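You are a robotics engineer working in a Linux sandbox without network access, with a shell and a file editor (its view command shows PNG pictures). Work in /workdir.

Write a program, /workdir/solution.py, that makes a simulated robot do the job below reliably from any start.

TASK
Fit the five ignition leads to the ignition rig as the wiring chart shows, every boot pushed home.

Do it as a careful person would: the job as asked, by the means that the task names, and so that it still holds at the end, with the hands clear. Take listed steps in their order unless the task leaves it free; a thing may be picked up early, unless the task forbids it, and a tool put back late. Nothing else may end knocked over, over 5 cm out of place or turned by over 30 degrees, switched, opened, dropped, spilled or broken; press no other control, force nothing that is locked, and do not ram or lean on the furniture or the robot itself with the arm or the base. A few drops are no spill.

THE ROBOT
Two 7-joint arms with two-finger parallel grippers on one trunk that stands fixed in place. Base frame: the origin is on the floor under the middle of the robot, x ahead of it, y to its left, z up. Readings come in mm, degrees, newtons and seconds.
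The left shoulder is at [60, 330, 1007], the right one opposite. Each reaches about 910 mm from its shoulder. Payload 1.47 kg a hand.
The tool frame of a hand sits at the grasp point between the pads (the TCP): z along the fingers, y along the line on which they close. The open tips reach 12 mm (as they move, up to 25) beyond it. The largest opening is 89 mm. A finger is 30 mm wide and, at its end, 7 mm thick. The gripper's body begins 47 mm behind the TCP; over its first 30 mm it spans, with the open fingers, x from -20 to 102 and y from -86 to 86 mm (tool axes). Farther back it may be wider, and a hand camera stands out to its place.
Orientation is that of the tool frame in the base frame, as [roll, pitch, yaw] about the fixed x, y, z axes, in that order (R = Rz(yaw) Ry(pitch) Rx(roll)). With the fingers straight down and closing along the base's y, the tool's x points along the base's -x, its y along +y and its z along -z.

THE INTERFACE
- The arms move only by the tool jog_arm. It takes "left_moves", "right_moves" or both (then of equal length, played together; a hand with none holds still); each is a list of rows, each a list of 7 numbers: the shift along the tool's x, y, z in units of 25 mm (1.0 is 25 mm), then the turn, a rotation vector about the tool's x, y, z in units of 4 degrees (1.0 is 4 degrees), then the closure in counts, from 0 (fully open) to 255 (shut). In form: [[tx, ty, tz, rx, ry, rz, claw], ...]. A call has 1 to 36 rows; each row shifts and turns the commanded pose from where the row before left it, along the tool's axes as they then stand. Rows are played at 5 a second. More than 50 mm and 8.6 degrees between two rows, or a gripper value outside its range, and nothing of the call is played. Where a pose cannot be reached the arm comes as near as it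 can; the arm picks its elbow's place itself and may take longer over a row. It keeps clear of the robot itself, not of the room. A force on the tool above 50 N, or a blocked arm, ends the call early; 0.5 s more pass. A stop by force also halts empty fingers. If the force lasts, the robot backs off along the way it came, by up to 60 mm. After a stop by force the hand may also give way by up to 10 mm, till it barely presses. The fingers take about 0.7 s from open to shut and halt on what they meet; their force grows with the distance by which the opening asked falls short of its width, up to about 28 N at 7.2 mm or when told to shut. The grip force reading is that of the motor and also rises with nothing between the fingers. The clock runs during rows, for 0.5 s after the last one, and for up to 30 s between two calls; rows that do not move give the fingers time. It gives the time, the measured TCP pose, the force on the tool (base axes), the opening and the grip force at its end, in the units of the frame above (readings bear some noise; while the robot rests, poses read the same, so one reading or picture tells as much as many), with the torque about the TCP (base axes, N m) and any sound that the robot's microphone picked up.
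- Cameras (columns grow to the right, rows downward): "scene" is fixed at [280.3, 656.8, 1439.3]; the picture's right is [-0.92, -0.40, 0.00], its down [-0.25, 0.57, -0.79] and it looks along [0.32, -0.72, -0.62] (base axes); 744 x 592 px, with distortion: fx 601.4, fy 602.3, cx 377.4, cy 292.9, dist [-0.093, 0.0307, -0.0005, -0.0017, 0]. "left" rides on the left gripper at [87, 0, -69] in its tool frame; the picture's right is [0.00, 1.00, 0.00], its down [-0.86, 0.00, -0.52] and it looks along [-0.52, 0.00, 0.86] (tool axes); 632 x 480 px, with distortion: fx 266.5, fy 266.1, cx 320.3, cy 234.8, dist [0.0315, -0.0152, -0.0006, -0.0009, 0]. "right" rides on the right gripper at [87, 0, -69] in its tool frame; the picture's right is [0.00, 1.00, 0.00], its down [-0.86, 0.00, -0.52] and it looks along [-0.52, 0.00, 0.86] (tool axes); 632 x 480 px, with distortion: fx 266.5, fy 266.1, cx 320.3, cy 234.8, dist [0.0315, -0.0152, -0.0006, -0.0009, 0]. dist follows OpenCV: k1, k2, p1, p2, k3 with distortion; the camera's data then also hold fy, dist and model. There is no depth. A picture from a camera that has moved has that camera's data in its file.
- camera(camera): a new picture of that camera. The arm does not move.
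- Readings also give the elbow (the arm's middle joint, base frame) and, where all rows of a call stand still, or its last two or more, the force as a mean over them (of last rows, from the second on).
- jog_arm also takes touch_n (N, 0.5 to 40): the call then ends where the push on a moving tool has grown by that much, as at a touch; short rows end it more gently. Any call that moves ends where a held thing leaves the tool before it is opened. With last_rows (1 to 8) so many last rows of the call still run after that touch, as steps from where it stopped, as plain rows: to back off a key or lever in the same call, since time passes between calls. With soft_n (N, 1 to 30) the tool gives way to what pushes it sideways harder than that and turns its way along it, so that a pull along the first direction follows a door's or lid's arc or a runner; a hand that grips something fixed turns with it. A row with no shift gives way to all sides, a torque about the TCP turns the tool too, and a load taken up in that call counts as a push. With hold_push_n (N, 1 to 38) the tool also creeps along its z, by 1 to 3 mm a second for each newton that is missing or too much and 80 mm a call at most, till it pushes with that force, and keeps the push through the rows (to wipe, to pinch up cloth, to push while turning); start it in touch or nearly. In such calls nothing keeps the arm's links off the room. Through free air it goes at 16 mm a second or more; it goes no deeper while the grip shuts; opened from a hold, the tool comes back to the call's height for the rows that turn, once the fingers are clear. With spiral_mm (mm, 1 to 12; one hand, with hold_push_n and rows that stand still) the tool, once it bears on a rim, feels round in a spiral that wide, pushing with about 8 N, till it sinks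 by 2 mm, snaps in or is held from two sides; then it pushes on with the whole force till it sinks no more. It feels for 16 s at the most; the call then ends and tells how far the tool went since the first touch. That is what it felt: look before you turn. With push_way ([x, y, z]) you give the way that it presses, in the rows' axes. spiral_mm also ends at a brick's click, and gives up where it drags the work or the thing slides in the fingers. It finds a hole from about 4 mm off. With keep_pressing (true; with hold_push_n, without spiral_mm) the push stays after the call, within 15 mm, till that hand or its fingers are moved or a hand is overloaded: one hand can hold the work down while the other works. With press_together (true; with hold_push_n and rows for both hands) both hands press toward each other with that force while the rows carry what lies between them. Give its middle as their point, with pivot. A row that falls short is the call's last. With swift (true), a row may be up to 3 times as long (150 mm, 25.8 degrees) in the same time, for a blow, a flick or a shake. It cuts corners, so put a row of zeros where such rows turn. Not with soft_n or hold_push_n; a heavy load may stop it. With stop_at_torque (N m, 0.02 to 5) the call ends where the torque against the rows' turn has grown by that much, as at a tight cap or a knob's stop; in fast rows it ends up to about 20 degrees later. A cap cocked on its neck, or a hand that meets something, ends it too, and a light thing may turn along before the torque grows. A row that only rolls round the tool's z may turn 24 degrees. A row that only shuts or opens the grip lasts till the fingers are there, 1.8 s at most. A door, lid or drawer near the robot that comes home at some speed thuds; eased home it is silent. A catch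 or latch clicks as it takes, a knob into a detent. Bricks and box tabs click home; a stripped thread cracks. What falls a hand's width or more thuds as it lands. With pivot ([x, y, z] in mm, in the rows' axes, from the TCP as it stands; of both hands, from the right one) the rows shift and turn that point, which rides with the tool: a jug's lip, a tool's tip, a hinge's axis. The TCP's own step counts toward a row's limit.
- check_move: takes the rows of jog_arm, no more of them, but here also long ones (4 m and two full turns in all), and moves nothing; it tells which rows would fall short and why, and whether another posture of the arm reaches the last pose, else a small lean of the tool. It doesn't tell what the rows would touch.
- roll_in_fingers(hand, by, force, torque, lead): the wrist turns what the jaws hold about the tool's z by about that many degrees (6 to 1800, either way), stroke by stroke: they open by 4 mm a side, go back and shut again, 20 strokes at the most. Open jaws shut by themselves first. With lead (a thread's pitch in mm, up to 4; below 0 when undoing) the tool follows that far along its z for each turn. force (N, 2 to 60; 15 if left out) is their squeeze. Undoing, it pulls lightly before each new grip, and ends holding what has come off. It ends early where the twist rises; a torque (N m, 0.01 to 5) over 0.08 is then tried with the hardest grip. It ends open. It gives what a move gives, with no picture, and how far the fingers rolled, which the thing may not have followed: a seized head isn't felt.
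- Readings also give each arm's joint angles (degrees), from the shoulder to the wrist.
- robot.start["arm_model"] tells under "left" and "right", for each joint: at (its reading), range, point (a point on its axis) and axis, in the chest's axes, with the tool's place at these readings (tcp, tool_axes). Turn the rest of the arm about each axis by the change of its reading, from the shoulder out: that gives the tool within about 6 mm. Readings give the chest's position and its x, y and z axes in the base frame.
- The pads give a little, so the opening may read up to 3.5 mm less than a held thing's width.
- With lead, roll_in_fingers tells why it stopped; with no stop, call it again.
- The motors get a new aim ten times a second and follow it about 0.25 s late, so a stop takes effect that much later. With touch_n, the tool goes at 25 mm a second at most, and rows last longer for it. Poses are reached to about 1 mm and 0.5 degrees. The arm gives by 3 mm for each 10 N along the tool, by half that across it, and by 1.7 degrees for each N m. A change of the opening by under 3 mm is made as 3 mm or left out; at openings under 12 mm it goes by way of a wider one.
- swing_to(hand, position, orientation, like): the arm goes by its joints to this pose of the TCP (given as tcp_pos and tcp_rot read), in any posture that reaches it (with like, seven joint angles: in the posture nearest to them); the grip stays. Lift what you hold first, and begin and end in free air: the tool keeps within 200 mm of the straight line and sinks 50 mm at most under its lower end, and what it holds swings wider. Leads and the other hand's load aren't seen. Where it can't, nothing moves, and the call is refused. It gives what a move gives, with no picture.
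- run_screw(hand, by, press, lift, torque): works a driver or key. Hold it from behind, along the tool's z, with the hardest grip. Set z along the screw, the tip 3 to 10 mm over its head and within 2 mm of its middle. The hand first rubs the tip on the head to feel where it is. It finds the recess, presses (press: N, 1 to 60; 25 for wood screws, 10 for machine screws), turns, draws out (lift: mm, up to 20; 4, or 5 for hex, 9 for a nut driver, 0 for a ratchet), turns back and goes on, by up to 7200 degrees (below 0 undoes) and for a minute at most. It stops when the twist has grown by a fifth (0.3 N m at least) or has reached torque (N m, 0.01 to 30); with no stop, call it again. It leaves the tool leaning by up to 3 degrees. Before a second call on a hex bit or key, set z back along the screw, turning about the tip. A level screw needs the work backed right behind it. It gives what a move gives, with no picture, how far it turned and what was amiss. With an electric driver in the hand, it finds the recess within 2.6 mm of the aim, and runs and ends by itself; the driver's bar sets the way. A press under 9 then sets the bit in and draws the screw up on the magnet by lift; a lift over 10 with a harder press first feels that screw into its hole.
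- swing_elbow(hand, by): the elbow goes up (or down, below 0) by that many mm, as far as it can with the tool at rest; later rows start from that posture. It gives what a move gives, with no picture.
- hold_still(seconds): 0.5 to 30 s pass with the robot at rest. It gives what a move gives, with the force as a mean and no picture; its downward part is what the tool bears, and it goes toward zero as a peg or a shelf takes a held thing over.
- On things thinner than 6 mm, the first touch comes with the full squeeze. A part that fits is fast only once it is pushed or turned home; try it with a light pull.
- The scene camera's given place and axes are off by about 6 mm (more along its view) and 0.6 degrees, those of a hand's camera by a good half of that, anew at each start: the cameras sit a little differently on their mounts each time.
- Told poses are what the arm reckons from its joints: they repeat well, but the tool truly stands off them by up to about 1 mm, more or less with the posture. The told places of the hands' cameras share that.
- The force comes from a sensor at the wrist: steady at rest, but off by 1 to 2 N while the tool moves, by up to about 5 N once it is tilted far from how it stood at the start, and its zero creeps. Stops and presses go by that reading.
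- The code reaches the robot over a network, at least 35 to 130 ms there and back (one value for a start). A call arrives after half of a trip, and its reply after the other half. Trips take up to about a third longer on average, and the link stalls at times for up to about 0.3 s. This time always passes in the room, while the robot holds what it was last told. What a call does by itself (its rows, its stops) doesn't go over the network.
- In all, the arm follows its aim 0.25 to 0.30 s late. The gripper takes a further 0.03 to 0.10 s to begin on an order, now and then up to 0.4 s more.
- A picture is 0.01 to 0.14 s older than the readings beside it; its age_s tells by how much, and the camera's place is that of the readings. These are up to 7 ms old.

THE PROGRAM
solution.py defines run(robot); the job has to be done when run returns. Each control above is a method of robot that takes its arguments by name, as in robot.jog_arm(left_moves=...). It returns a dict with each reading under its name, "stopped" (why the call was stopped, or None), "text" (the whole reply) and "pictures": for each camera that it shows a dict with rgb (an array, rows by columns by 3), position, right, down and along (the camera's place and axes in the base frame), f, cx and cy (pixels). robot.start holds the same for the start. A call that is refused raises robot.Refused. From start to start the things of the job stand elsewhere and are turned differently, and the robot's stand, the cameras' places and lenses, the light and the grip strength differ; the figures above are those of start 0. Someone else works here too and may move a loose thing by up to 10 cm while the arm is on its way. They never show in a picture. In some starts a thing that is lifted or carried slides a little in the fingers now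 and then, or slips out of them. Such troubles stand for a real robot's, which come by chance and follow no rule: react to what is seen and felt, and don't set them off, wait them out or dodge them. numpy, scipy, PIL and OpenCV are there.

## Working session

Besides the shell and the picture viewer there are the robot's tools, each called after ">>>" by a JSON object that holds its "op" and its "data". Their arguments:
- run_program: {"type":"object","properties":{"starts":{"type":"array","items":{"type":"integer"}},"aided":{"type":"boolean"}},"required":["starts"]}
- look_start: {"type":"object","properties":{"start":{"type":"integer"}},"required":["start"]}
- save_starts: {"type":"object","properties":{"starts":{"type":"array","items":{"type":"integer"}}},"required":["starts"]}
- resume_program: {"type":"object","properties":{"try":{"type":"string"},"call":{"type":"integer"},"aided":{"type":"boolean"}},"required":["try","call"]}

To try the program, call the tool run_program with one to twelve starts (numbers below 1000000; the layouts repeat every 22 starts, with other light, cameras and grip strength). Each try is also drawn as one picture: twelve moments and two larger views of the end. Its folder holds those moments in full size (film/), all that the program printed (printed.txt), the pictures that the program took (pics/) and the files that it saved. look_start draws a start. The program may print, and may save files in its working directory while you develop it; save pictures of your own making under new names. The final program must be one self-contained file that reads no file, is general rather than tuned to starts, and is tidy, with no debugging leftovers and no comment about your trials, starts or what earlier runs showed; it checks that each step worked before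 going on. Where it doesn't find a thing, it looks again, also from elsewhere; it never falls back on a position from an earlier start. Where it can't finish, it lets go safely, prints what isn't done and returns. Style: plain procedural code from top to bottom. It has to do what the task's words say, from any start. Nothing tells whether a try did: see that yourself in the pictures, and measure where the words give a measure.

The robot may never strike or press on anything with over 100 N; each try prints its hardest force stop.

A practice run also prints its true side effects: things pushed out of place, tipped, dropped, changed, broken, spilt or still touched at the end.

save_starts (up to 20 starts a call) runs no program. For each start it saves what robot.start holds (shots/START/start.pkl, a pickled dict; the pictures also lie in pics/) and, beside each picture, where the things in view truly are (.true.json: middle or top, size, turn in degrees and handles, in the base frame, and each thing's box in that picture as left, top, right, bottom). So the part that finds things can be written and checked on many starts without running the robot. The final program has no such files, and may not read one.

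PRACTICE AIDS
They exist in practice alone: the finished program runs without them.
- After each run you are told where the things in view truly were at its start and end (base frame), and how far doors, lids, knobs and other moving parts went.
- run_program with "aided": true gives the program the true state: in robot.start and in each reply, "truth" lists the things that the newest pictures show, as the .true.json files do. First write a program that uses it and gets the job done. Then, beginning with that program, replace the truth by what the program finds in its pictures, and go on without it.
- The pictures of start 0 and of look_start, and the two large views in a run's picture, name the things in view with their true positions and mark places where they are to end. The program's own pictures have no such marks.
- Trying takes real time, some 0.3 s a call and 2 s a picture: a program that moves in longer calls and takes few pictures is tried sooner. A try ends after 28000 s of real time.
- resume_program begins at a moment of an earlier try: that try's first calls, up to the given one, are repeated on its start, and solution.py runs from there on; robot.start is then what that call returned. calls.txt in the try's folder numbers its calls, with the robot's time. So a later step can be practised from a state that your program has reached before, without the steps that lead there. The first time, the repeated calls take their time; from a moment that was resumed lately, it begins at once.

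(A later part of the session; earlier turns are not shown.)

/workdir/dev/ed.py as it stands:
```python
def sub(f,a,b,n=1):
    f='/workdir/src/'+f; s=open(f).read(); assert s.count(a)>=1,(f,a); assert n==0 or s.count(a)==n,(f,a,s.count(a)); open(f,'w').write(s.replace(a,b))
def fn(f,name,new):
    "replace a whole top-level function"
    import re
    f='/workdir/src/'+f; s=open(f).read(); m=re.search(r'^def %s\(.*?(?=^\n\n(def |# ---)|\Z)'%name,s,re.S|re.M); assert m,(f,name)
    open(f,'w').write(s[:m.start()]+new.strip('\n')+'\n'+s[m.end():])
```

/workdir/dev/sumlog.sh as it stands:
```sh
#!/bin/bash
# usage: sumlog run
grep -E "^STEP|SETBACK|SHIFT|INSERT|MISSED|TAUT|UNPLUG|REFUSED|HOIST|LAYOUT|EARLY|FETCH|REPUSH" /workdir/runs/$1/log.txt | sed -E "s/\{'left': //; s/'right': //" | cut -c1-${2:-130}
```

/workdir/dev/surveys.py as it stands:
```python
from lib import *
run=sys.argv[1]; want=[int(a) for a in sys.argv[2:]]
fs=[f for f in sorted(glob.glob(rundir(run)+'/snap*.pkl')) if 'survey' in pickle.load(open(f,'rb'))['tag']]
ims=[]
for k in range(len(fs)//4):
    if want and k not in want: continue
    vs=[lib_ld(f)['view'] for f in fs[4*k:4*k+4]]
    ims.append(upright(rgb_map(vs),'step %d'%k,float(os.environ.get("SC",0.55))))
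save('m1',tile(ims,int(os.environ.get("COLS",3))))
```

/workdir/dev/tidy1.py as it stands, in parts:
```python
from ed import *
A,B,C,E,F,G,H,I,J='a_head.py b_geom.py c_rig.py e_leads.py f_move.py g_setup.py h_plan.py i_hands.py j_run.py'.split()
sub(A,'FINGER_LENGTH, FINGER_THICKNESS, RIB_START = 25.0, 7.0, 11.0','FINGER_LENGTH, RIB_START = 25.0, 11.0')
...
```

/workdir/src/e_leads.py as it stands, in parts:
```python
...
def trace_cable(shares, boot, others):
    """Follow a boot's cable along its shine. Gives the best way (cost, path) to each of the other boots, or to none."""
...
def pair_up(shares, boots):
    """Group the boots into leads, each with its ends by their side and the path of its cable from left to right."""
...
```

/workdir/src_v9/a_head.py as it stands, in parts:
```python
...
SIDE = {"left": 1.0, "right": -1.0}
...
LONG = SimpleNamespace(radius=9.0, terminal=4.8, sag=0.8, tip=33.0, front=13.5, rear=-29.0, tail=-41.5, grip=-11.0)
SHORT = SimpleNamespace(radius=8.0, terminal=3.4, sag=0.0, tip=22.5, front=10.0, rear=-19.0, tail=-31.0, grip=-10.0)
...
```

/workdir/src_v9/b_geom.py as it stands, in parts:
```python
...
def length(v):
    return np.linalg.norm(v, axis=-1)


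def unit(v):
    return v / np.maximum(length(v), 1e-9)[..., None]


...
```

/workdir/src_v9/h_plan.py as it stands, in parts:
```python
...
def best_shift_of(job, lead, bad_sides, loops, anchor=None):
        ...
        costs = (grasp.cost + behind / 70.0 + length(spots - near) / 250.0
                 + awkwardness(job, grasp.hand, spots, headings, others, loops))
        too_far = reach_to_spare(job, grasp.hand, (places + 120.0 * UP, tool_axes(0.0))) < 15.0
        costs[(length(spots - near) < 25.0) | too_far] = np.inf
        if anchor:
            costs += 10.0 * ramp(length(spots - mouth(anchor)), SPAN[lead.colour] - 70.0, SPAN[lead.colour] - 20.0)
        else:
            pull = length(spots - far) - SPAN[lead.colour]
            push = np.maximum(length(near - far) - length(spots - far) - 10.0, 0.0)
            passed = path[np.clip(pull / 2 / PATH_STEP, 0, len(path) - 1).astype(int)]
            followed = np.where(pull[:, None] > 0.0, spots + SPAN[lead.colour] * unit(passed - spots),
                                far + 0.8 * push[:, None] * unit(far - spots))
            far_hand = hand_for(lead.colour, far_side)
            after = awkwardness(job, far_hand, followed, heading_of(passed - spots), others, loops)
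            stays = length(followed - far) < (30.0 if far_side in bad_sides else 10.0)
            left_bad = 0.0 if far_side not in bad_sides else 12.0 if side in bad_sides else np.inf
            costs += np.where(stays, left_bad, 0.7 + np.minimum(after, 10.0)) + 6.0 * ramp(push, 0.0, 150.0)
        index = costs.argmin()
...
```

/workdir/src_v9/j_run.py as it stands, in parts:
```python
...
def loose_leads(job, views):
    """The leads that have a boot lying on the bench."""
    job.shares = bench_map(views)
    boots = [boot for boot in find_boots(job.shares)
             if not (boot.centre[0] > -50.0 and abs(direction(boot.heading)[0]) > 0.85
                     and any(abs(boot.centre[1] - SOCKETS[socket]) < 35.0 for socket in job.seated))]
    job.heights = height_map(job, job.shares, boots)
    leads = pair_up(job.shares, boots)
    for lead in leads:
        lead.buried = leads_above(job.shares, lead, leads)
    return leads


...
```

```bash
cd /workdir; for r in 167 189 182 158; do echo "== $r"; dev/sumlog.sh 041_start$r | cut -c1-130; done; for r in 167 189 182; do echo "== $r"; grep -m1 -B8 -A3 "SETBACK" runs/041_start$r/log.txt | cut -c1-190; done
```

```text
== 167
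STEP red 4 C 0 t 70.0
   TAUT 460.0 471.0 True
   INSERT C 0.0 0.0 [ 0.4  0.3 -0.8] [-4.5 -1.6  0.8]
SETBACK socket 4 is out of reach with this grip
STEP red 4 C 1 t 193.8
   TAUT 406.5 461.8 True
   INSERT 4 0.0 0.0 [ 0.1  0.2 -1.3] [-1.5 -1.8 -3.5]
STEP red 3 B 0 t 269.9
   SHIFT 7.0 right blue 8.0 [ -24.  -136.   -51.2] -> [-140.  -460.   -59.2] -94 71
STEP red 3 B 0 t 334.4
   TAUT 461.8 470.1 True
   INSERT B 0.0 0.0 [ 0.9  0.2 -0.7] [-4.7 -0.9  1.3]
   INSERT 3 0.0 0.0 [-0.3 -0.3 -0.5] [-3.5 -1.5 -1.5]
STEP red 2 D 0 t 454.6
   HOIST left [-60.  290.  -50.2]
   LAYOUT left red 0.0 [-60.7 289.6 -49.1] [-175.   -85.   -59.2]
STEP red 2 D 0 t 605.9
   SHIFT 12.0 right blue 3.5 [-152.   100.   -55.7] -> [-153.    54.7  -59.2] -82 -31
STEP red 2 D 0 t 645.2
   SHIFT 3.2 right blue 8.0 [-138.   -44.   -51.2] -> [-140.  -440.   -59.2] -87 -4
SETBACK the lead does not lie free
STEP red 2 D 0 t 674.5
   SHIFT 12.4 right blue 3.5 [-160.    92.   -55.7] -> [-160.    50.1  -59.2] -87 -31
STEP red 2 D 0 t 715.3
   SHIFT 2.1 right blue 8.0 [-142.   -86.   -51.2] -> [-140.  -440.   -59.2] -87 -7
STEP red 2 D 0 t 775.6
   TAUT 457.3 467.2 True
   INSERT D 0.0 0.0 [ 0.3  0.2 -0.4] [-4.9 -2.   1.4]
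   INSERT 2 0.0 0.0 [-0.3  0.   0. ] [-1.8 -0.9 -3.1]
STEP red 1 A 0 t 892.1
   TAUT 462.5 470.5 True
   INSERT A 0.0 0.0 [ 0.7  0.1 -0.9] [-1.5 -0.7 -1. ]
   INSERT 1 0.0 0.0 [-1.6 -0.1 -0.3] [ 0.4 -0.5 -4.1]
STEP blue middle coil 0 t 994.6
   INSERT middle 0.0 0.0 [ 0.5  0.1 -0.6] [-4.3 -2.2  2.3]
STEP blue middle coil 1 t 1064.4
   INSERT coil 0.0 0.0 [ 2.9 -0.4 -1.5] [-2.7 -2.  -1.5]
== 189
STEP red 4 C 0 t 63.8
   TAUT 463.4 473.3 True
   INSERT C 0.0 0.0 [-0.  -0.5 -1.2] [ 0.9 -0.1 -2.2]
SETBACK socket 4 is out of reach with this grip
STEP red 4 C 1 t 187.8
   TAUT 406.0 462.8 True
   INSERT 4 0.0 0.0 [ 0.8  0.1 -0.7] [-0.2 -0.2 -3.6]
STEP red 3 B 0 t 266.8
   SHIFT 6.5 right blue 8.0 [ -24.  -134.   -51.2] -> [-130.  -460.   -59.2] -94 59
STEP red 3 B 0 t 330.6
   TAUT 462.8 472.0 True
   INSERT B 0.0 0.0 [ 0.5 -0.5 -0.6] [-4.8 -2.4 -0.8]
   INSERT 3 0.0 0.0 [-0.1  0.1 -0.6] [ 0.3  0.2 -3.8]
STEP red 2 D 0 t 449.3
   SHIFT 2.1 left red 9.0 [-58.  294.  -50.2] -> [-200.   280.   -59.2] 106 31
STEP red 2 D 0 t 511.6
   TAUT 463.9 472.2 True
   INSERT D 0.0 0.0 [-0.  -0.4 -0.4] [-1.4 -2.6  0.8]
   INSERT 2 0.0 0.0 [-0.5  1.1 -0.1] [-0.5  0.2 -2. ]
STEP red 1 A 0 t 612.5
   TAUT 443.6 470.9 True
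   INSERT A 0.0 0.0 [ 0.  -0.4 -1. ] [-2.1 -2.2  0.6]
   INSERT 1 0.0 0.0 [-0.6  1.4  0.2] [-0.4  0.3 -3.2]
STEP blue middle coil 0 t 733.1
   INSERT middle 0.0 0.0 [ 0.5 -0.4 -1. ] [ 0.6  0.2 -2.6]
STEP blue middle coil 1 t 800.0
   INSERT coil 0.0 0.0 [ 1.5 -0.6 -1.2] [-2.5 -1.1 -0.5]
== 182
STEP red 4 C 0 t 64.5
   SHIFT 3.4 left red 3.5 [-166.3  194.8  -55.7] -> [-133.3  195.6  -59.2] 82 71
STEP red 4 C 0 t 118.9
   SHIFT 4.4 right blue 8.0 [-36.  172.  -51.2] -> [-200.  -450.   -59.2] -112 44
STEP red 4 C 0 t 198.4
   TAUT 464.2 471.4 True
   INSERT C 0.0 0.0 [-1.3 -0.1 -0.6] [-5.2 -0.3  1.5]
   INSERT 4 0.0 0.0 [ 1.8  0.2 -1.1] [-2.1 -1.3 -2.7]
STEP red 3 B 0 t 298.8
   TAUT 462.8 471.0 True
   INSERT B 0.0 0.0 [-0.4  0.2 -0.6] [-2.  -0.7 -1.6]
   INSERT 3 0.0 0.0 [ 1.1 -0.2 -0.7] [-4.6  0.5 -1.7]
STEP red 2 D 0 t 405.2
   SHIFT 2.1 left red 9.0 [-66.  298.  -50.2] -> [-110.   340.   -59.2] 85 0
STEP red 2 D 0 t 454.1
   TAUT 455.6 469.0 True
   INSERT D 0.0 0.0 [-1.5 -0.1 -0. ] [-4.8 -0.4  2.2]
   INSERT 2 0.0 0.0 [ 2.  -0.1  0.2] [-2.2 -1.1 -2.1]
STEP red 1 A 0 t 550.8
   TAUT 463.8 471.3 True
   INSERT A 0.0 0.0 [-0.5 -0.  -0.7] [-3.9 -0.9 -0.1]
   INSERT 1 0.0 0.0 [ 1.5 -0.2 -1.3] [-5.5  0.1 -1.9]
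STEP blue middle coil 0 t 656.2
   SHIFT 2.5 right blue 8.0 [-202.  -446.   -51.2] -> [-210.   -60.   -59.2] 120 71
SETBACK an arm fell short of its goal
STEP blue middle coil 0 t 673.7
   SHIFT 4.1 right blue 3.5 [-151.1 -442.4  -55.7] -> [-181.8 -108.4  -59.2] 120 71
STEP blue middle coil 0 t 740.5
   INSERT middle 0.0 0.0 [ 0.4 -0.3 -0.1] [ 0.4 -0.4 -2.4]
STEP blue middle coil 1 t 805.0
   INSERT coil 0.0 0.0 [ 2.3  0.1 -1.5] [-2.3 -1.8 -1.7]
== 158
STEP red 4 C 0 t 65.2
   SHIFT 2.3 right red 3.5 [ -69.5 -107.1  -55.7] -> [-107.5 -110.3  -59.2] -85 32
SETBACK a finger came down on something
STEP red 4 C 0 t 98.0
   TAUT 462.1 471.3 True
   INSERT C 0.0 0.0 [ 0.5  0.2 -1. ] [-3.2  1.5 -2. ]
   INSERT 4 0.0 0.0 [-0.6 -0.8 -0.6] [-0.2 -0.8 -3.3]
STEP red 3 B 0 t 203.1
   SHIFT 2.5 right red 3.5 [-78.5 -94.1 -55.7] -> [-108.8  -94.4  -59.2] -85 37
STEP red 3 B 0 t 249.2
   SHIFT 4.9 right blue 8.0 [ -50.  -190.   -51.2] -> [-160.  -450.   -59.2] -105 23
STEP red 3 B 0 t 307.5
SETBACK a boot is no longer where it was seen
STEP red 3 B 0 t 353.0
   TAUT 463.5 470.8 True
   INSERT B 0.0 0.0 [ 1.2  0.5 -1. ] [-2.7  0.8 -2.3]
   INSERT 3 0.0 0.0 [-1.2 -0.2 -0.3] [-1.3 -1.8 -3.2]
STEP red 2 D 0 t 452.5
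   SHIFT 1.2 right blue 8.0 [ -80.  -122.   -51.2] -> [-200.  -130.   -59.2] 110 25
STEP red 2 D 0 t 503.4
   SHIFT 1.1 left red 9.0 [-138.   350.   -50.2] -> [-140.   380.   -59.2] 94 -20
STEP red 2 D 0 t 549.0
   SHIFT 1.0 left red 9.0 [-78.  272.  -50.2] -> [-210.   270.   -59.2] 103 30
STEP red 2 D 0 t 600.7
   TAUT 457.8 469.1 True
   INSERT D 0.0 0.0 [ 0.3  0.2 -1.4] [-4.4 -0.4 -0.2]
   INSERT 2 0.0 0.0 [-0.4 -0.3 -0.4] [-3.9  1.1 -1.1]
STEP red 1 A 0 t 701.7
   HOIST left [-210.   288.   -50.2]
   LAYOUT left red 0.0 [-209.9  287.1  -49.2] [-175.   -85.   -59.2]
STEP red 1 A 0 t 843.5
   TAUT 453.2 469.0 True
   INSERT A 0.0 0.0 [ 0.6  0.6 -0.9] [-4.  -0.5  0.4]
   INSERT 1 0.0 0.0 [ 1.7 -0.4 -0.9] [-3.5  0.6 -1.1]
STEP blue middle coil 0 t 946.0
   SHIFT 1.6 right blue 8.0 [-142.  -206.   -51.2] -> [-210.  -430.   -59.2] -98 6
STEP blue middle coil 0 t 997.9
   INSERT middle 0.0 0.0 [ 0.9  0.4 -0.3] [-4.6 -1.   1.6]
STEP blue middle coil 1 t 1067.9
   INSERT coil 0.0 0.0 [ 1.7  0.4 -1.8] [-2.5  1.4 -0.7]
== 167
   INSERT C 0.0 0.0 [ 0.4  0.3 -0.8] [-4.5 -1.6  0.8]
  #82 147.7 set_opening R [-19.7 -29.7  20.2] [-0.4  2.9  0.3] F [ 0.5  0.  -0.2] w 19.6 J [  10   35   29   99  -24   49 -130]  
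  #83 149.1 withdraw R [-19.  -29.9  49. ] [-0.4  3.3  0.6] F [ 0.1  0.1 -0.1] w 19.6 J [   9   33   30   98  -22   52 -131]  
  #84 151.4 withdraw R [-125.6 -240.3  190.6] [-8.  -7.6  0. ] F [ 0.4  0.  -0.1] w 88.7 J [ -14   -9   28  121    7   74 -160]  
  #85 154.0 line_up L [-48.6 145.2  65.8] [ -0.2 -15.    0.2] F [0.2 0.5 0.4] w 11.6 J [ 139  -45 -109  104  -36   78 -137]  
  #86 157.0 line_up L [-48.7 144.8  20.8] [  0.2 -14.9  -0.2] F [0.2 0.4 0.4] w 16.3 J [ 141  -49 -112  106  -40   73 -135]  
  #87 pic 23 left ['line_up', 'insert']
   INHAND [1.6 0.1 1. ] 0.4
SETBACK socket 4 is out of reach with this grip
  #88 159.9 carry_to L [-48.3 145.3  66.2] [  0.1 -14.9  -0.2] F [0.1 0.1 0. ] w 16.3 J [ 139  -46 -108  104  -36   78 -137]  
  #89 167.6 carry_to L [-135.6  295.8   64.8] [ 65.3 -14.   -0.1] F [-0.1 -0.4 -0.2] w 16.7 J [  77  -29  -82  139  -20   54 -103]  
  #90 169.4 carry_to L [-149.1  318.9   64.5] [ 75. -14.  -0.] F [ 0.1 -0.1 -0.2] w 16.7 J [ 67 -30 -76 142 -20  52 -98]  
== 189
   INSERT C 0.0 0.0 [-0.  -0.5 -1.2] [ 0.9 -0.1 -2.2]
  #82 140.8 set_opening R [-20.  -29.9  21.5] [-0.8  2.5  0.6] F [-0.1 -0.1  0. ] w 19.2 J [  15   34   23   99  -18   48 -133]  
  #83 142.2 withdraw R [-21.2 -30.4  50.3] [-0.8  2.5  0.6] F [ 0.1 -0.   0.4] w 19.2 J [  15   31   24   98  -17   52 -134]  
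  #84 144.6 withdraw R [-124.6 -240.2  189.8] [-8.2 -7.8  0.1] F [ 0.1  0.1 -0.9] w 88.8 J [  -5   -8   20  120    6   74 -159]  
  #85 147.2 line_up L [-50.3 144.9  66. ] [ -0.  -15.   -0.1] F [0.1 0.8 0.5] w 11.5 J [ 139  -44 -109  105  -35   77 -137]  
  #86 150.4 line_up L [-49.3 145.2  20.6] [ -0.  -15.1  -0.1] F [0.4 0.5 0.6] w 16.3 J [ 141  -48 -112  106  -39   73 -136]  
  #87 pic 23 left ['line_up', 'insert']
   INHAND [ 1.6 -0.5 -0.8] 0.7
SETBACK socket 4 is out of reach with this grip
  #88 153.3 carry_to L [-50.2 145.1  65.3] [ -0.  -15.   -0.1] F [0.4 0.9 0.1] w 16.8 J [ 139  -45 -109  105  -35   77 -137]  
  #89 161.1 carry_to L [-134.8  295.3   64.3] [ 65.  -15.9   0. ] F [ 0.1  0.4 -0.1] w 16.8 J [  78  -29  -83  138  -18   55 -105]  
  #90 162.8 carry_to L [-147.7  318.3   64.2] [ 75.3 -15.6  -0.1] F [ 0.5  0.3 -0.2] w 16.8 J [ 68 -30 -77 142 -18  53 -99]  
== 182
  #386 pic 76 right ['survey', 'next_step']
   OUT {'3': np.float64(0.0), 'A': np.float64(0.0), '4': np.float64(-0.5), '1': np.float64(0.5), 'B': np.float64(0.0), 'C': np.float64(0.75), 'D': np.float64(0.5), '2': np.float64(-0.5)}
STEP blue middle coil 0 t 656.2
   LEAD blue bur 0.0 ('r', [-202.0, -446.0], -174)
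   SHIFT 2.5 right blue 8.0 [-202.  -446.   -51.2] -> [-210.   -60.   -59.2] 120 71
  #387 660.1 aim_at_boot R [-124.9 -241.   189.7] [-8. -8.  0.] F [ 0.2 -0.1 -0.1] w 88.8 J [ -13   -1    9  113    1   76 -176]  ['right hand out of reach, approached as far as the arm can:
  #388 pic 77 right ['aim_at_boot', 'pick']
  #389 661.9 hover R [-124.9 -241.   189.7] [-8. -8.  0.] F [ 0.2 -0.2  0. ] w 88.8 J [ -13   -1    9  113    1   76 -176]  ['right hand out of reach, approached as far as the arm can: row 1
SETBACK an arm fell short of its goal
  #390 662.6 withdraw L [-123.6  440.4  191.2] [ 8.  -8.2  0.1] F [ 0.5  0.1 -0.4] w 88.8 J [ -18    0   18  112    1   76 -172]  
  #391 663.4 withdraw R [-124.  -240.1  190.7] [-8. -8.  0.] F [0.1 0.  0. ] w 88.8 J [ -13   -1    9  113    1   76 -176]  
  #392 665.6 survey L [-123.3  220.9  190.8] [ 8.1 -7.6 -0.3] F [ 0.2  0.3 -0.2] w 88.8 J [  -2    9   30  102    0   76 -145]  
```

```bash
cd /workdir; grep " L \[" runs/041_start167/log.txt | sed -n 14,32p | cut -c1-170; cd dev; SC=0.5 COLS=3 python surveys.py 041_start167; cp ../v/m1.png ../v/m2.png;  SC=0.5 COLS=3 python surveys.py 041_start182
```

```text
  #45 87.1 hover L [  0.9 467.5  27.8] [ 83.7 -15.    0.1] F [ 0.1 -0.1 -0.1] w 88.7 J [ 108  -46 -121  102  -28   62 -100]  
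  #46 88.5 withdraw L [  1.9 476.   55. ] [ 83.7 -15.    0.1] F [-0.   0.1 -0.2] w 88.7 J [ 107  -45 -119   99  -27   65 -101]  
  #47 91.7 withdraw L [-124.3  439.7  190.1] [ 8.2 -7.8  0.1] F [-0.   0.2 -0.2] w 88.7 J [  71  -37  -74  116  -34   86 -163]  
  #48 92.4 swing L [-124.7  440.8  190.1] [ 8.4 -7.9 -0. ] F [-0.3 -0.1  0.2] w 88.7 J [  71  -36  -74  116  -33   86 -163]  
  #49 95.8 hover L [  1.8 466.6  28.6] [ 83.6 -15.3   0.1] F [-0.   0.1  0. ] w 88.7 J [ 109  -46 -122  101  -27   62 -101]  
  #51 98.8 close_on L [ -2.6 459.7  -3.6] [ 87.3 -14.9   0. ] F [-0.1 -0.   0. ] w 24.9 J [ 110  -46 -125  105  -28   55  -97]  
  #52 101.8 close_on L [ -3.1 453.4 -29.2] [ 87.3 -14.9   0. ] F [ 0.  -0.3  0.5] w 24.9 J [ 112  -48 -126  106  -30   52  -95]  
  #53 103.1 set_opening L [ -3.1 453.5 -29.2] [ 87.3 -14.9  -0.1] F [0.2 0.4 0.1] w 11.6 J [ 112  -48 -126  106  -30   52  -95]  
  #61 118.8 fit_red L [ -2.7 451.1  -8.9] [ 87.3 -14.9  -0.1] F [ 0.1  0.  -0.3] w 11.6 J [ 110  -46 -124  106  -29   54  -95] R [-83.9 -60.9  -9.3] [-106.7   -0.2  -13.8
  #62 122.1 goes_taut L [ -0.5 464.5  -9.6] [ 87.2 -15.    0. ] F [-0.4 -2.4 -0.1] w 11.6 J [ 111  -47 -126  104  -29   55  -97] row 14 (left hand): the force on the tool
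  #63 124.1 fit_red L [  0.4 434.8  65.9] [ 87.3 -14.8  -0.1] F [-0.3  0.2 -0.6] w 11.6 J [ 108  -39 -118  105  -23   61  -96] R [-84.3 -29.8  65.8] [-106.7   -0.1  -13.8
  #64 128.3 fit_red R [-79.6 -29.7  65.4] [-0.1 -0.1  0.3] F [ 1.  -0.1 -1.2] w 16.0 J [   7   24   34  107  -16   53 -131] L [-128.7  305.8   65.2] [ 45.1 -15.    0.1] F
  #85 154.0 line_up L [-48.6 145.2  65.8] [ -0.2 -15.    0.2] F [0.2 0.5 0.4] w 11.6 J [ 139  -45 -109  104  -36   78 -137]  
  #86 157.0 line_up L [-48.7 144.8  20.8] [  0.2 -14.9  -0.2] F [0.2 0.4 0.4] w 16.3 J [ 141  -49 -112  106  -40   73 -135]  
  #88 159.9 carry_to L [-48.3 145.3  66.2] [  0.1 -14.9  -0.2] F [0.1 0.1 0. ] w 16.3 J [ 139  -46 -108  104  -36   78 -137]  
  #89 167.6 carry_to L [-135.6  295.8   64.8] [ 65.3 -14.   -0.1] F [-0.1 -0.4 -0.2] w 16.7 J [  77  -29  -82  139  -20   54 -103]  
  #90 169.4 carry_to L [-149.1  318.9   64.5] [ 75. -14.  -0.] F [ 0.1 -0.1 -0.2] w 16.7 J [ 67 -30 -76 142 -20  52 -98]  
  #91 173.7 carry_to L [-140.7  343.3  -11.9] [ 74.9 -14.1   0. ] F [0.1 0.1 0. ] w 16.7 J [  88  -29 -104  142  -25   40 -100]  
  #92 176.0 lay_down L [-140.2  344.2  -28.6] [ 75.  -14.1   0. ] F [0.1 0.2 0.3] w 16.7 J [  93  -30 -110  142  -28   38  -99] row 6 (left hand): the force on the tool c
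```

View /workdir/v/m2.png

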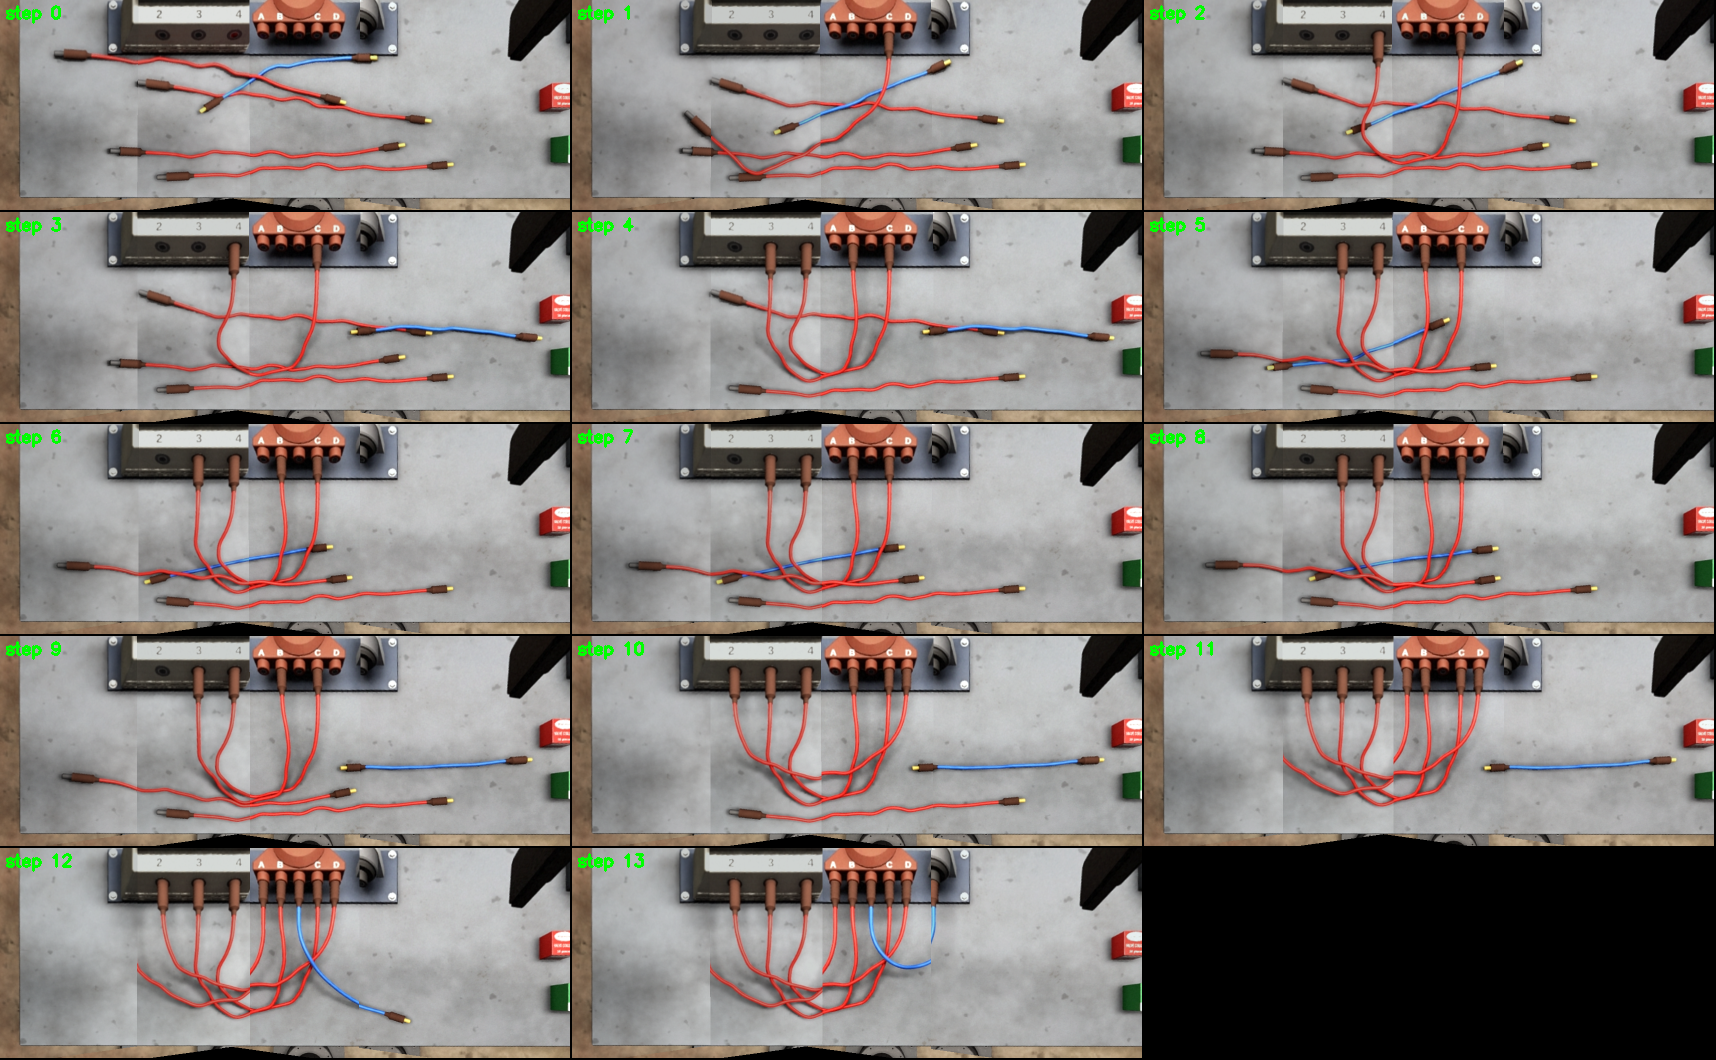

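View /workdir/v/m1.png

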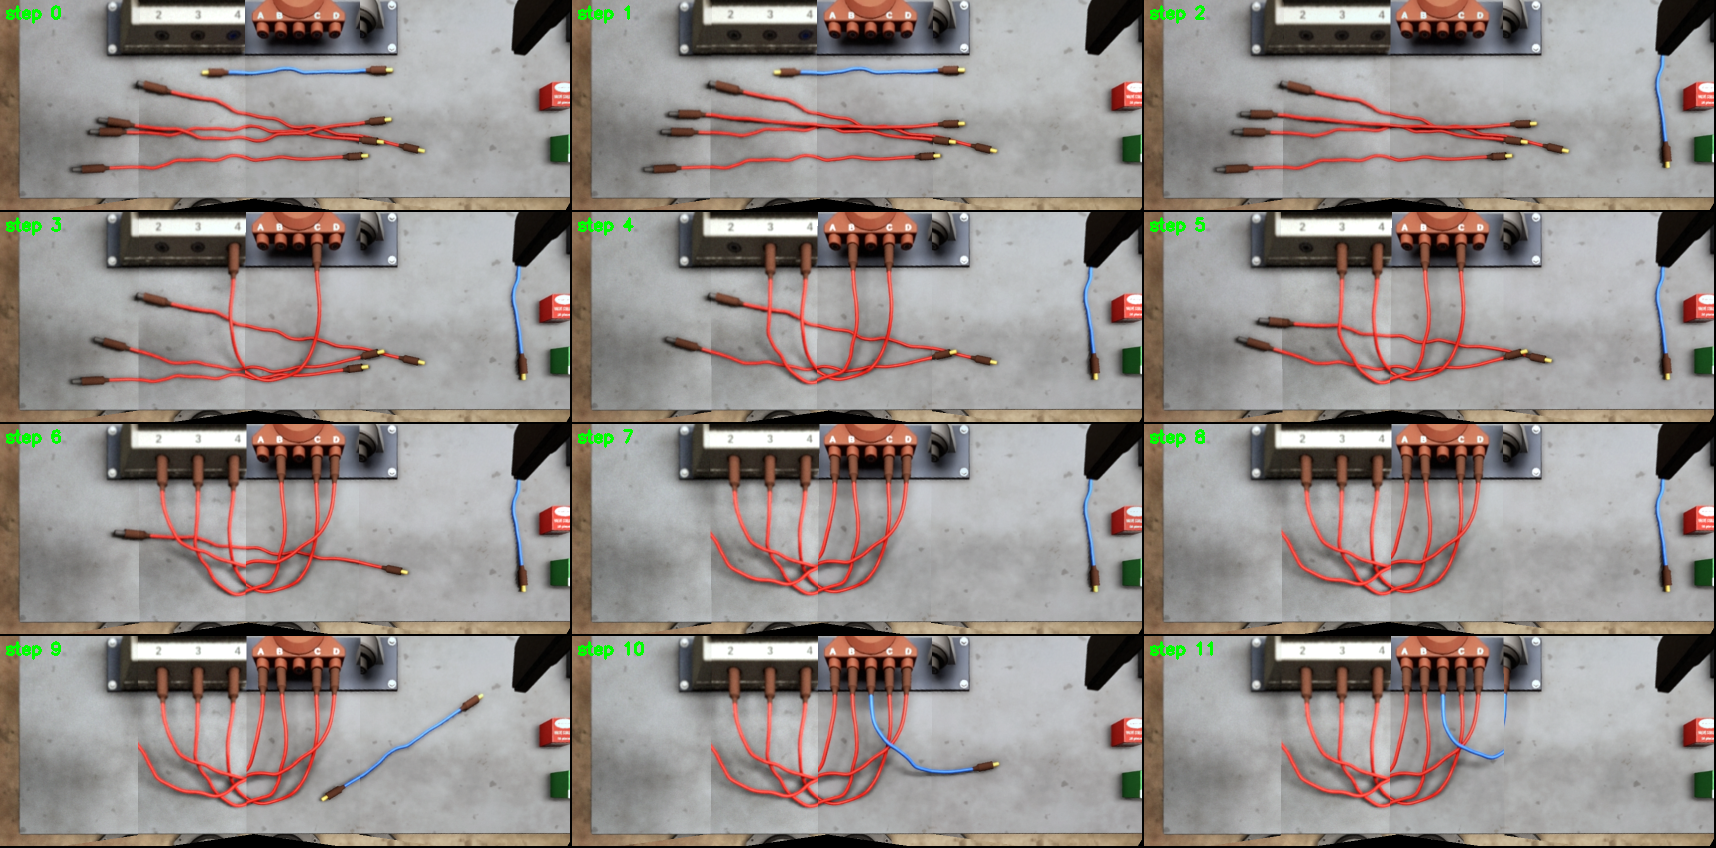

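```bash
cd /workdir/dev; nproc; cat t42.py; grep -h "SHIFT" ../runs/0[234]*_start*/log.txt | python -c "
import sys,re,numpy as np
for l in sys.stdin:
    m=re.findall(r'\[([^\]]*)\]',l); a,b=[np.array(x.split(),float) for x in m]
    if np.linalg.norm(a-b)>420: print(l.strip())
"
```

```text
2
# planner choices offline on given survey steps
from lib import *
def mkjob(ss,seated=None):
    return SimpleNamespace(rig=ss[0]['rig'],seated=set(ss[0]['seated']) if seated is None else seated,failures=[],shifts=0,setbacks=0,held={},sockets={},chance=np.random.default_rng(0))
run=sys.argv[1]
fs=[f for f in sorted(glob.glob(rundir(run)+'/snap*.pkl')) if 'survey' in pickle.load(open(f,'rb'))['tag']]
order=[('4','C'),('3','B'),('2','D'),('1','A')]
ims=[]
for k in map(int,sys.argv[2:]):
    ss=[lib_ld(f) for f in fs[4*k:4*k+4]]
    job=mkjob(ss); vs=[s['view'] for s in ss]
    leads=loose_leads(job,vs)
    print('step',k,sorted(job.seated),[(l.colour,list(l.ends),has_strayed(job,l)) for l in leads])
    for l in leads:
        if has_strayed(job,l):
            s=job.seated; job.seated=set(); job.heights=height_map(job,job.shares,[b for q in leads for b in q.ends.values()])
            print('  holds',[(g.part.centre[:2].round().tolist(),g.behind) for g in holds_on(job,l,*l.ends)]); job.seated=s
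    nxt=[o for o in order if o[0] not in job.seated]
    if nxt:
        for c in red_choices(job,dict(zip(HANDS,nxt[0])),leads):
            print('   CHOICE', round(c[0], 1), c[1].__name__, *([c[3]['left'].part.centre[:2]] if c[1] is fit_red else [c[2].part.centre[:2]] if c[1] is hoist else [round(c[2].cost, 1)] + ([c[2].grasp.part.centre[:2], c[2].place[:2]] if c[2].cost < np.inf else [])))
    ims.append(upright(draw_leads(rgb_map(vs),leads),'step %d'%k,0.8))
save('m1',tile(ims,1))
SHIFT 3.0 right blue 8.0 [-84.  212.  -51.2] -> [-160.  -440.   -59.2] -103 36
SHIFT 4.4 right blue 8.0 [-36.  172.  -51.2] -> [-200.  -450.   -59.2] -112 44
```

```bash
cd /workdir/dev; python t42.py 041_start182 1; cat > p_tmp.py <<'E'
from ed import *
sub('h_plan.py','''            push = np.maximum(length(near - far) - length(spots - far) - 10.0, 0.0)
''','''            courses = unit(spots - near)
            closest = near + np.clip(courses @ (far - near), 0.0, length(spots - near))[:, None] * courses
            push = np.maximum(length(near - far) - length(closest - far) - 10.0, 0.0)
''')
E
python p_tmp.py; python t42.py 041_start182 1; python t42.py 041_start167 2 4;  python t42.py 041_start158 6 7 8 10; SC=0.5 COLS=3 python surveys.py 041_start158
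```

```text
step 1 [] [('red', ['left', 'right'], False), ('red', ['left', 'right'], False), ('red', ['left', 'right'], False), ('red', ['left', 'right'], False), ('blue', ['left', 'right'], False)]
   CHOICE 6.4 fit_red [-120.  374.]
   CHOICE 3.0 shift_lead 4.4 [-36. 172.] [-200. -450.]
   CHOICE 10.0 fit_red [-156.  388.]
   CHOICE 6.7 shift_lead 4.4 [-36. 172.] [-200. -450.]
   CHOICE 7.1 fit_red [-228.  422.]
   CHOICE 3.8 shift_lead 4.4 [-36. 172.] [-200. -450.]
   CHOICE 10.9 fit_red [-66. 298.]
   CHOICE 7.5 shift_lead 4.4 [-36. 172.] [-200. -450.]
step 1 [] [('red', ['left', 'right'], False), ('red', ['left', 'right'], False), ('red', ['left', 'right'], False), ('red', ['left', 'right'], False), ('blue', ['left', 'right'], False)]
   CHOICE 6.4 fit_red [-120.  374.]
   CHOICE 3.1 shift_lead 4.7 [ -32. -162.] [-210. -450.]
   CHOICE 10.0 fit_red [-156.  388.]
   CHOICE 6.7 shift_lead 4.7 [ -32. -162.] [-210. -450.]
   CHOICE 7.1 fit_red [-228.  422.]
   CHOICE 3.8 shift_lead 4.7 [ -32. -162.] [-210. -450.]
   CHOICE 10.9 fit_red [-66. 298.]
   CHOICE 7.6 shift_lead 4.7 [ -32. -162.] [-210. -450.]
step 2 ['4', 'C'] [('red', ['left', 'right'], False), ('red', ['left', 'right'], False), ('red', ['left', 'right'], False), ('blue', ['left', 'right'], False)]
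   CHOICE 9.5 fit_red [-60. 290.]
   CHOICE 6.6 shift_lead 7.0 [ -24. -136.] [-140. -460.]
   CHOICE 7.3 fit_red [-246.  252.]
   CHOICE 4.3 shift_lead 7.0 [ -24. -136.] [-140. -460.]
   CHOICE 7.0 fit_red [-192.  350.]
   CHOICE 4.0 shift_lead 7.0 [ -24. -136.] [-140. -460.]
   CHOICE 1.2 shift_lead 7.0 [ -24. -136.] [-140. -460.]
step 4 ['3', '4', 'B', 'C'] [('red', ['left', 'right'], False), ('red', ['left'], np.False_), ('blue', ['left', 'right'], False), ('blue', ['right'], np.False_)]
   CHOICE 7.4 fit_red [-244.  252.]
   CHOICE 3.5 shift_lead 0.4 [-60. 290.] [-100.  340.]
   CHOICE 2.8 hoist [-60. 290.]
   CHOICE 4.7 shift_lead 21.3 [-60. 290.] [-110.  210.]
   CHOICE 5.5 shift_lead 3.6 [-130. -244.] [ -50. -460.]
step 6 ['3', '4', 'B', 'C'] [('red', ['left', 'right'], False), ('red', ['left', 'right'], False), ('blue', ['left', 'right'], False)]
   CHOICE 4.7 fit_red [-78. 272.]
   CHOICE 6.2 fit_red [-140.  350.]
   CHOICE 2.4 shift_lead 1.0 [-78. 272.] [-210.  270.]
step 7 ['3', '4', 'B', 'C'] [('red', ['left', 'right'], False), ('red', ['left', 'right'], False), ('blue', ['left', 'right'], False)]
   CHOICE 5.8 fit_red [-78. 272.]
   CHOICE 6.2 fit_red [-138.  350.]
   CHOICE 2.4 shift_lead 1.0 [-78. 272.] [-210.  270.]
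step 8 ['3', '4', 'B', 'C'] [('red', ['left', 'right'], False), ('red', ['left', 'right'], False), ('blue', ['left', 'right'], False)]
   CHOICE 6.2 fit_red [-138.  378.]
   CHOICE 2.4 shift_lead 1.0 [-78. 272.] [-210.  270.]
   CHOICE 5.8 fit_red [-78. 272.]
step 10 ['2', '3', '4', 'B', 'C', 'D'] [('red', ['left'], np.False_), ('blue', ['left', 'right'], False), ('blue', ['right'], np.False_)]
   CHOICE 3.0 hoist [-210.  288.]
   CHOICE 3.4 shift_lead 11.4 [-210.  288.] [-210.  460.]
   CHOICE 5.8 shift_lead 2.7 [-180. -242.] [-100. -450.]
```

View /workdir/v/m1.png

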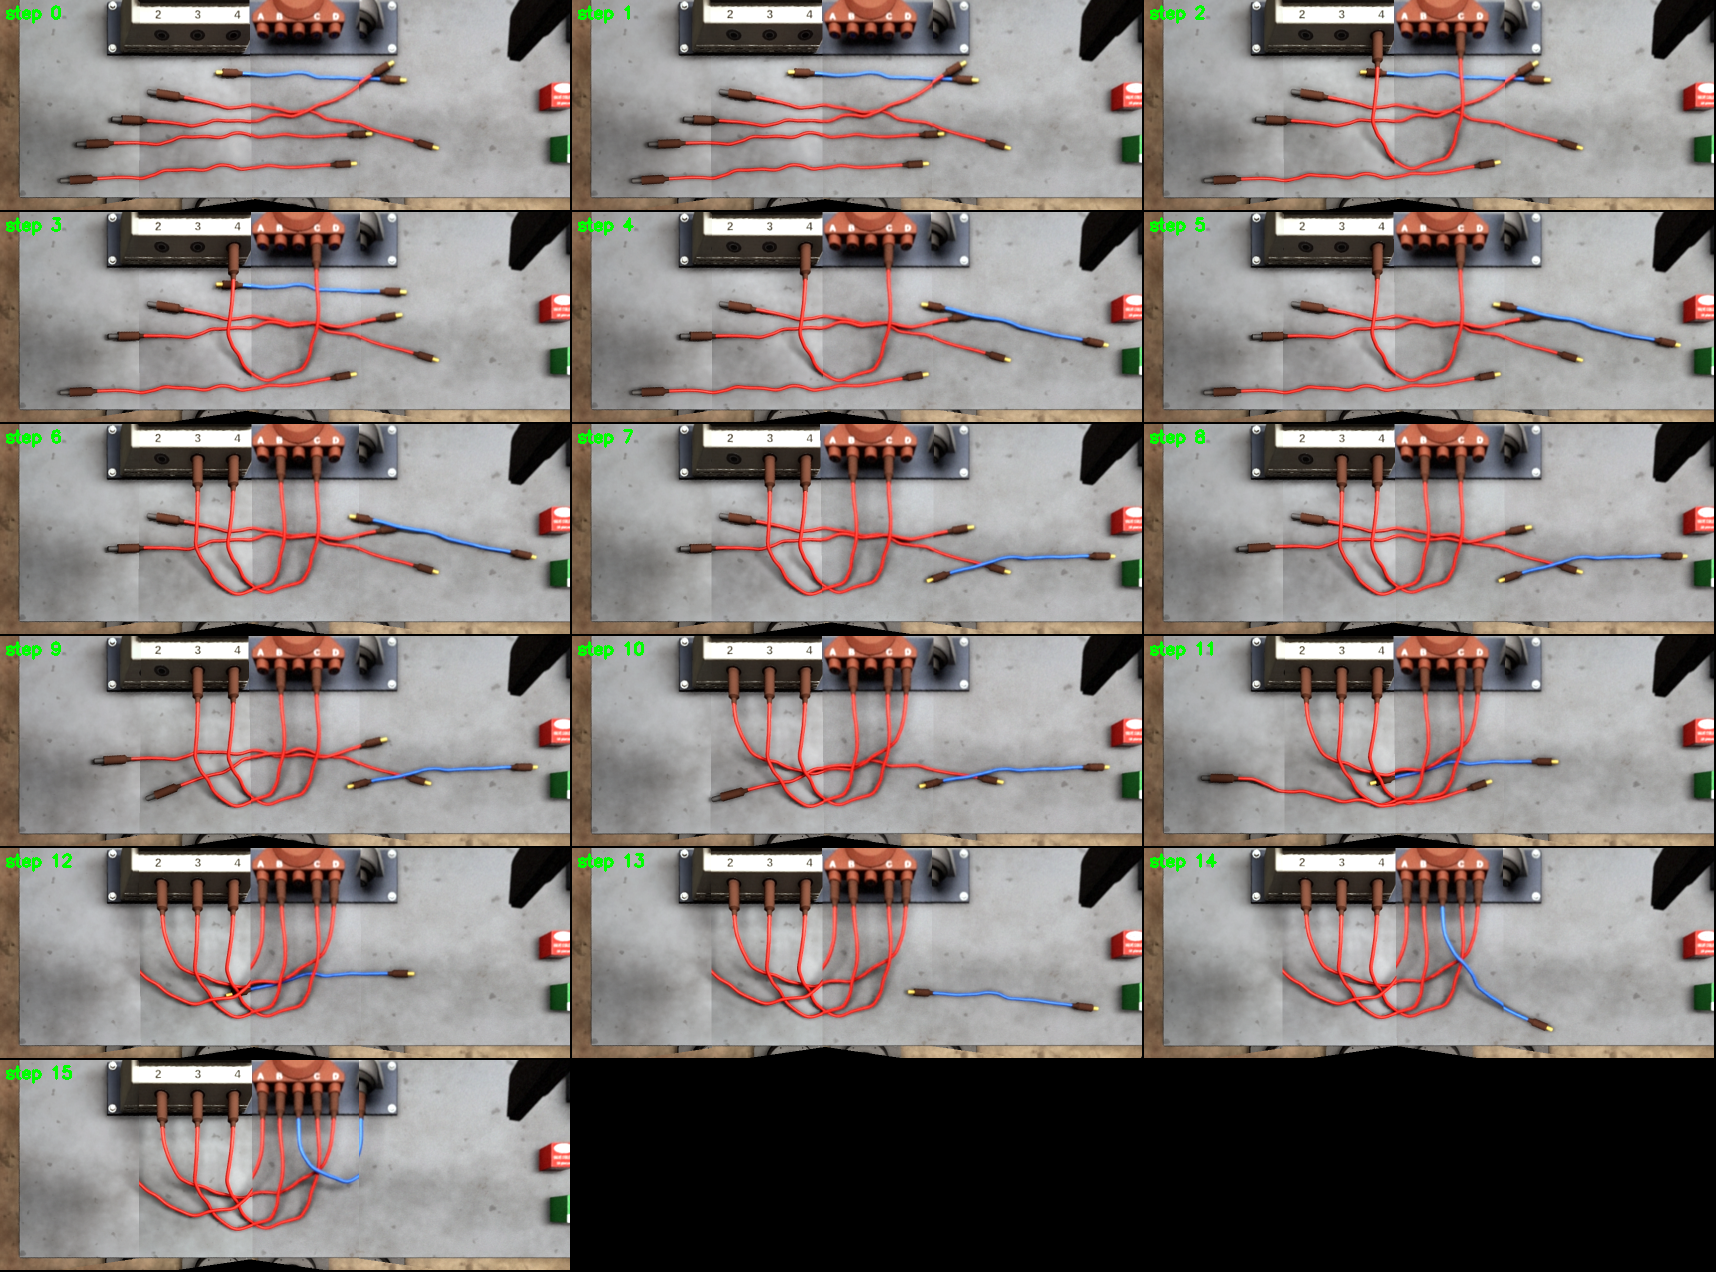

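```bash
cd /workdir/dev; cat > p_tmp.py <<'E'
from ed import *
fn('e_leads.py','pair_up','''def pair_up(shares, lefts, rights):
    """Group boots into leads, each with its ends by their side and the path of its cable from left to right."""
    ways = [[trace_cable(shares, left, [right])[0] for right in rights] for left in lefts]
    costs = np.array([[min(cost, 40.0) for cost, _ in row] for row in ways]).reshape(len(lefts), len(rights))
    pairs = [(row, column) for row, column in zip(*linear_sum_assignment(costs)) if costs[row, column] < 40.0]
    leads = [SimpleNamespace(colour=lefts[row].colour, ends={"left": lefts[row], "right": rights[column]},
                             path=ways[row][column][1]) for row, column in pairs]
    for side, ends, paired in (("left", lefts, [row for row, _ in pairs]),
                               ("right", rights, [column for _, column in pairs])):
        leads += [SimpleNamespace(colour=boot.colour, ends={side: boot},
                                  path=trace_cable(shares, boot, [])[0][1][::int(SIDE[side])])
                  for index, boot in enumerate(ends) if index not in paired]
    return leads


def find_leads(shares, boots):
    """The leads that these boots belong to. If the one blue lead is seen whole, all other boots are on red ones."""
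    blue = [boot for boot in boots if boot.colour == "blue" and boot.kind == SHORT]
    blue.sort(key=lambda boot: -boot.centre[1])
    split = 1 if len(blue) > 1 else sum(boot.heading > 0.0 for boot in blue)
    leads = pair_up(shares, blue[:split], blue[split:])
    if leads and len(leads[0].ends) == 2:
        del leads[1:]
        for boot in boots:
            boot.colour = "blue" if any(boot is end for end in leads[0].ends.values()) else "red"
    longs, shorts = ([boot for boot in boots if boot.colour == "red" and boot.kind == kind] for kind in (LONG, SHORT))
    return pair_up(shares, longs, shorts) + leads
''')
sub('j_run.py','leads = pair_up(job.shares, boots)','leads = find_leads(job.shares, boots)')
E
python p_tmp.py; grep -n "trace_cable\|\.cost" ../src/z_dev.py ../src/e_leads.py ../src/j_run.py| cut -c1-140;  python t42.py 041_start167 4;  python t42.py 041_start158 9 10
```

```text
../src/e_leads.py:83:def trace_cable(shares, boot, others):
../src/e_leads.py:112:    ways = [[trace_cable(shares, left, [right])[0] for right in rights] for left in lefts]
../src/e_leads.py:120:                                  path=trace_cable(shares, boot, [])[0][1][::int(SIDE[side])])
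../src/e_leads.py:239:    log('   INHAND', fit.x, round(fit.cost, 1))  #DEV
../src/e_leads.py:240:    grasp.misfit = fit.cost  #DEV
../src/e_leads.py:241:    if fit.cost < 40.0:
../src/j_run.py:33:    return min(shifts, key=lambda shift: shift.cost)
../src/j_run.py:69:                yield burden - 0.7 + 0.15 * shift.cost + weariness(), shift_lead, shift
../src/j_run.py:85:            yield burden + 0.15 * shift.cost + weariness(), shift_lead, shift
../src/j_run.py:90:    for c in choices: log('   CHOICE', round(c[0], 1), c[1].__name__, *([c[3]['left'].part.centre[:2]] if c[1] is fit_red
../src/j_run.py:104:    if shift.cost == np.inf:
../src/j_run.py:135:            if shift.cost < np.inf:
step 4 ['3', '4', 'B', 'C'] [('red', ['left', 'right'], False), ('red', ['left', 'right'], False), ('blue', ['left', 'right'], False)]
   CHOICE 7.4 fit_red [-244.  252.]
   CHOICE 3.6 shift_lead 1.6 [-60. 290.] [-200.  280.]
   CHOICE 4.5 fit_red [-60. 290.]
step 9 ['3', '4', 'B', 'C'] [('red', ['left', 'right'], False), ('red', ['left', 'right'], False), ('blue', ['left', 'right'], False)]
   CHOICE 1.3 fit_red [-140.  378.]
   CHOICE 6.0 fit_red [-204.  278.]
step 10 ['2', '3', '4', 'B', 'C', 'D'] [('red', ['left', 'right'], False), ('blue', ['left', 'right'], False)]
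   CHOICE 5.1 fit_red [-210.  288.]
```

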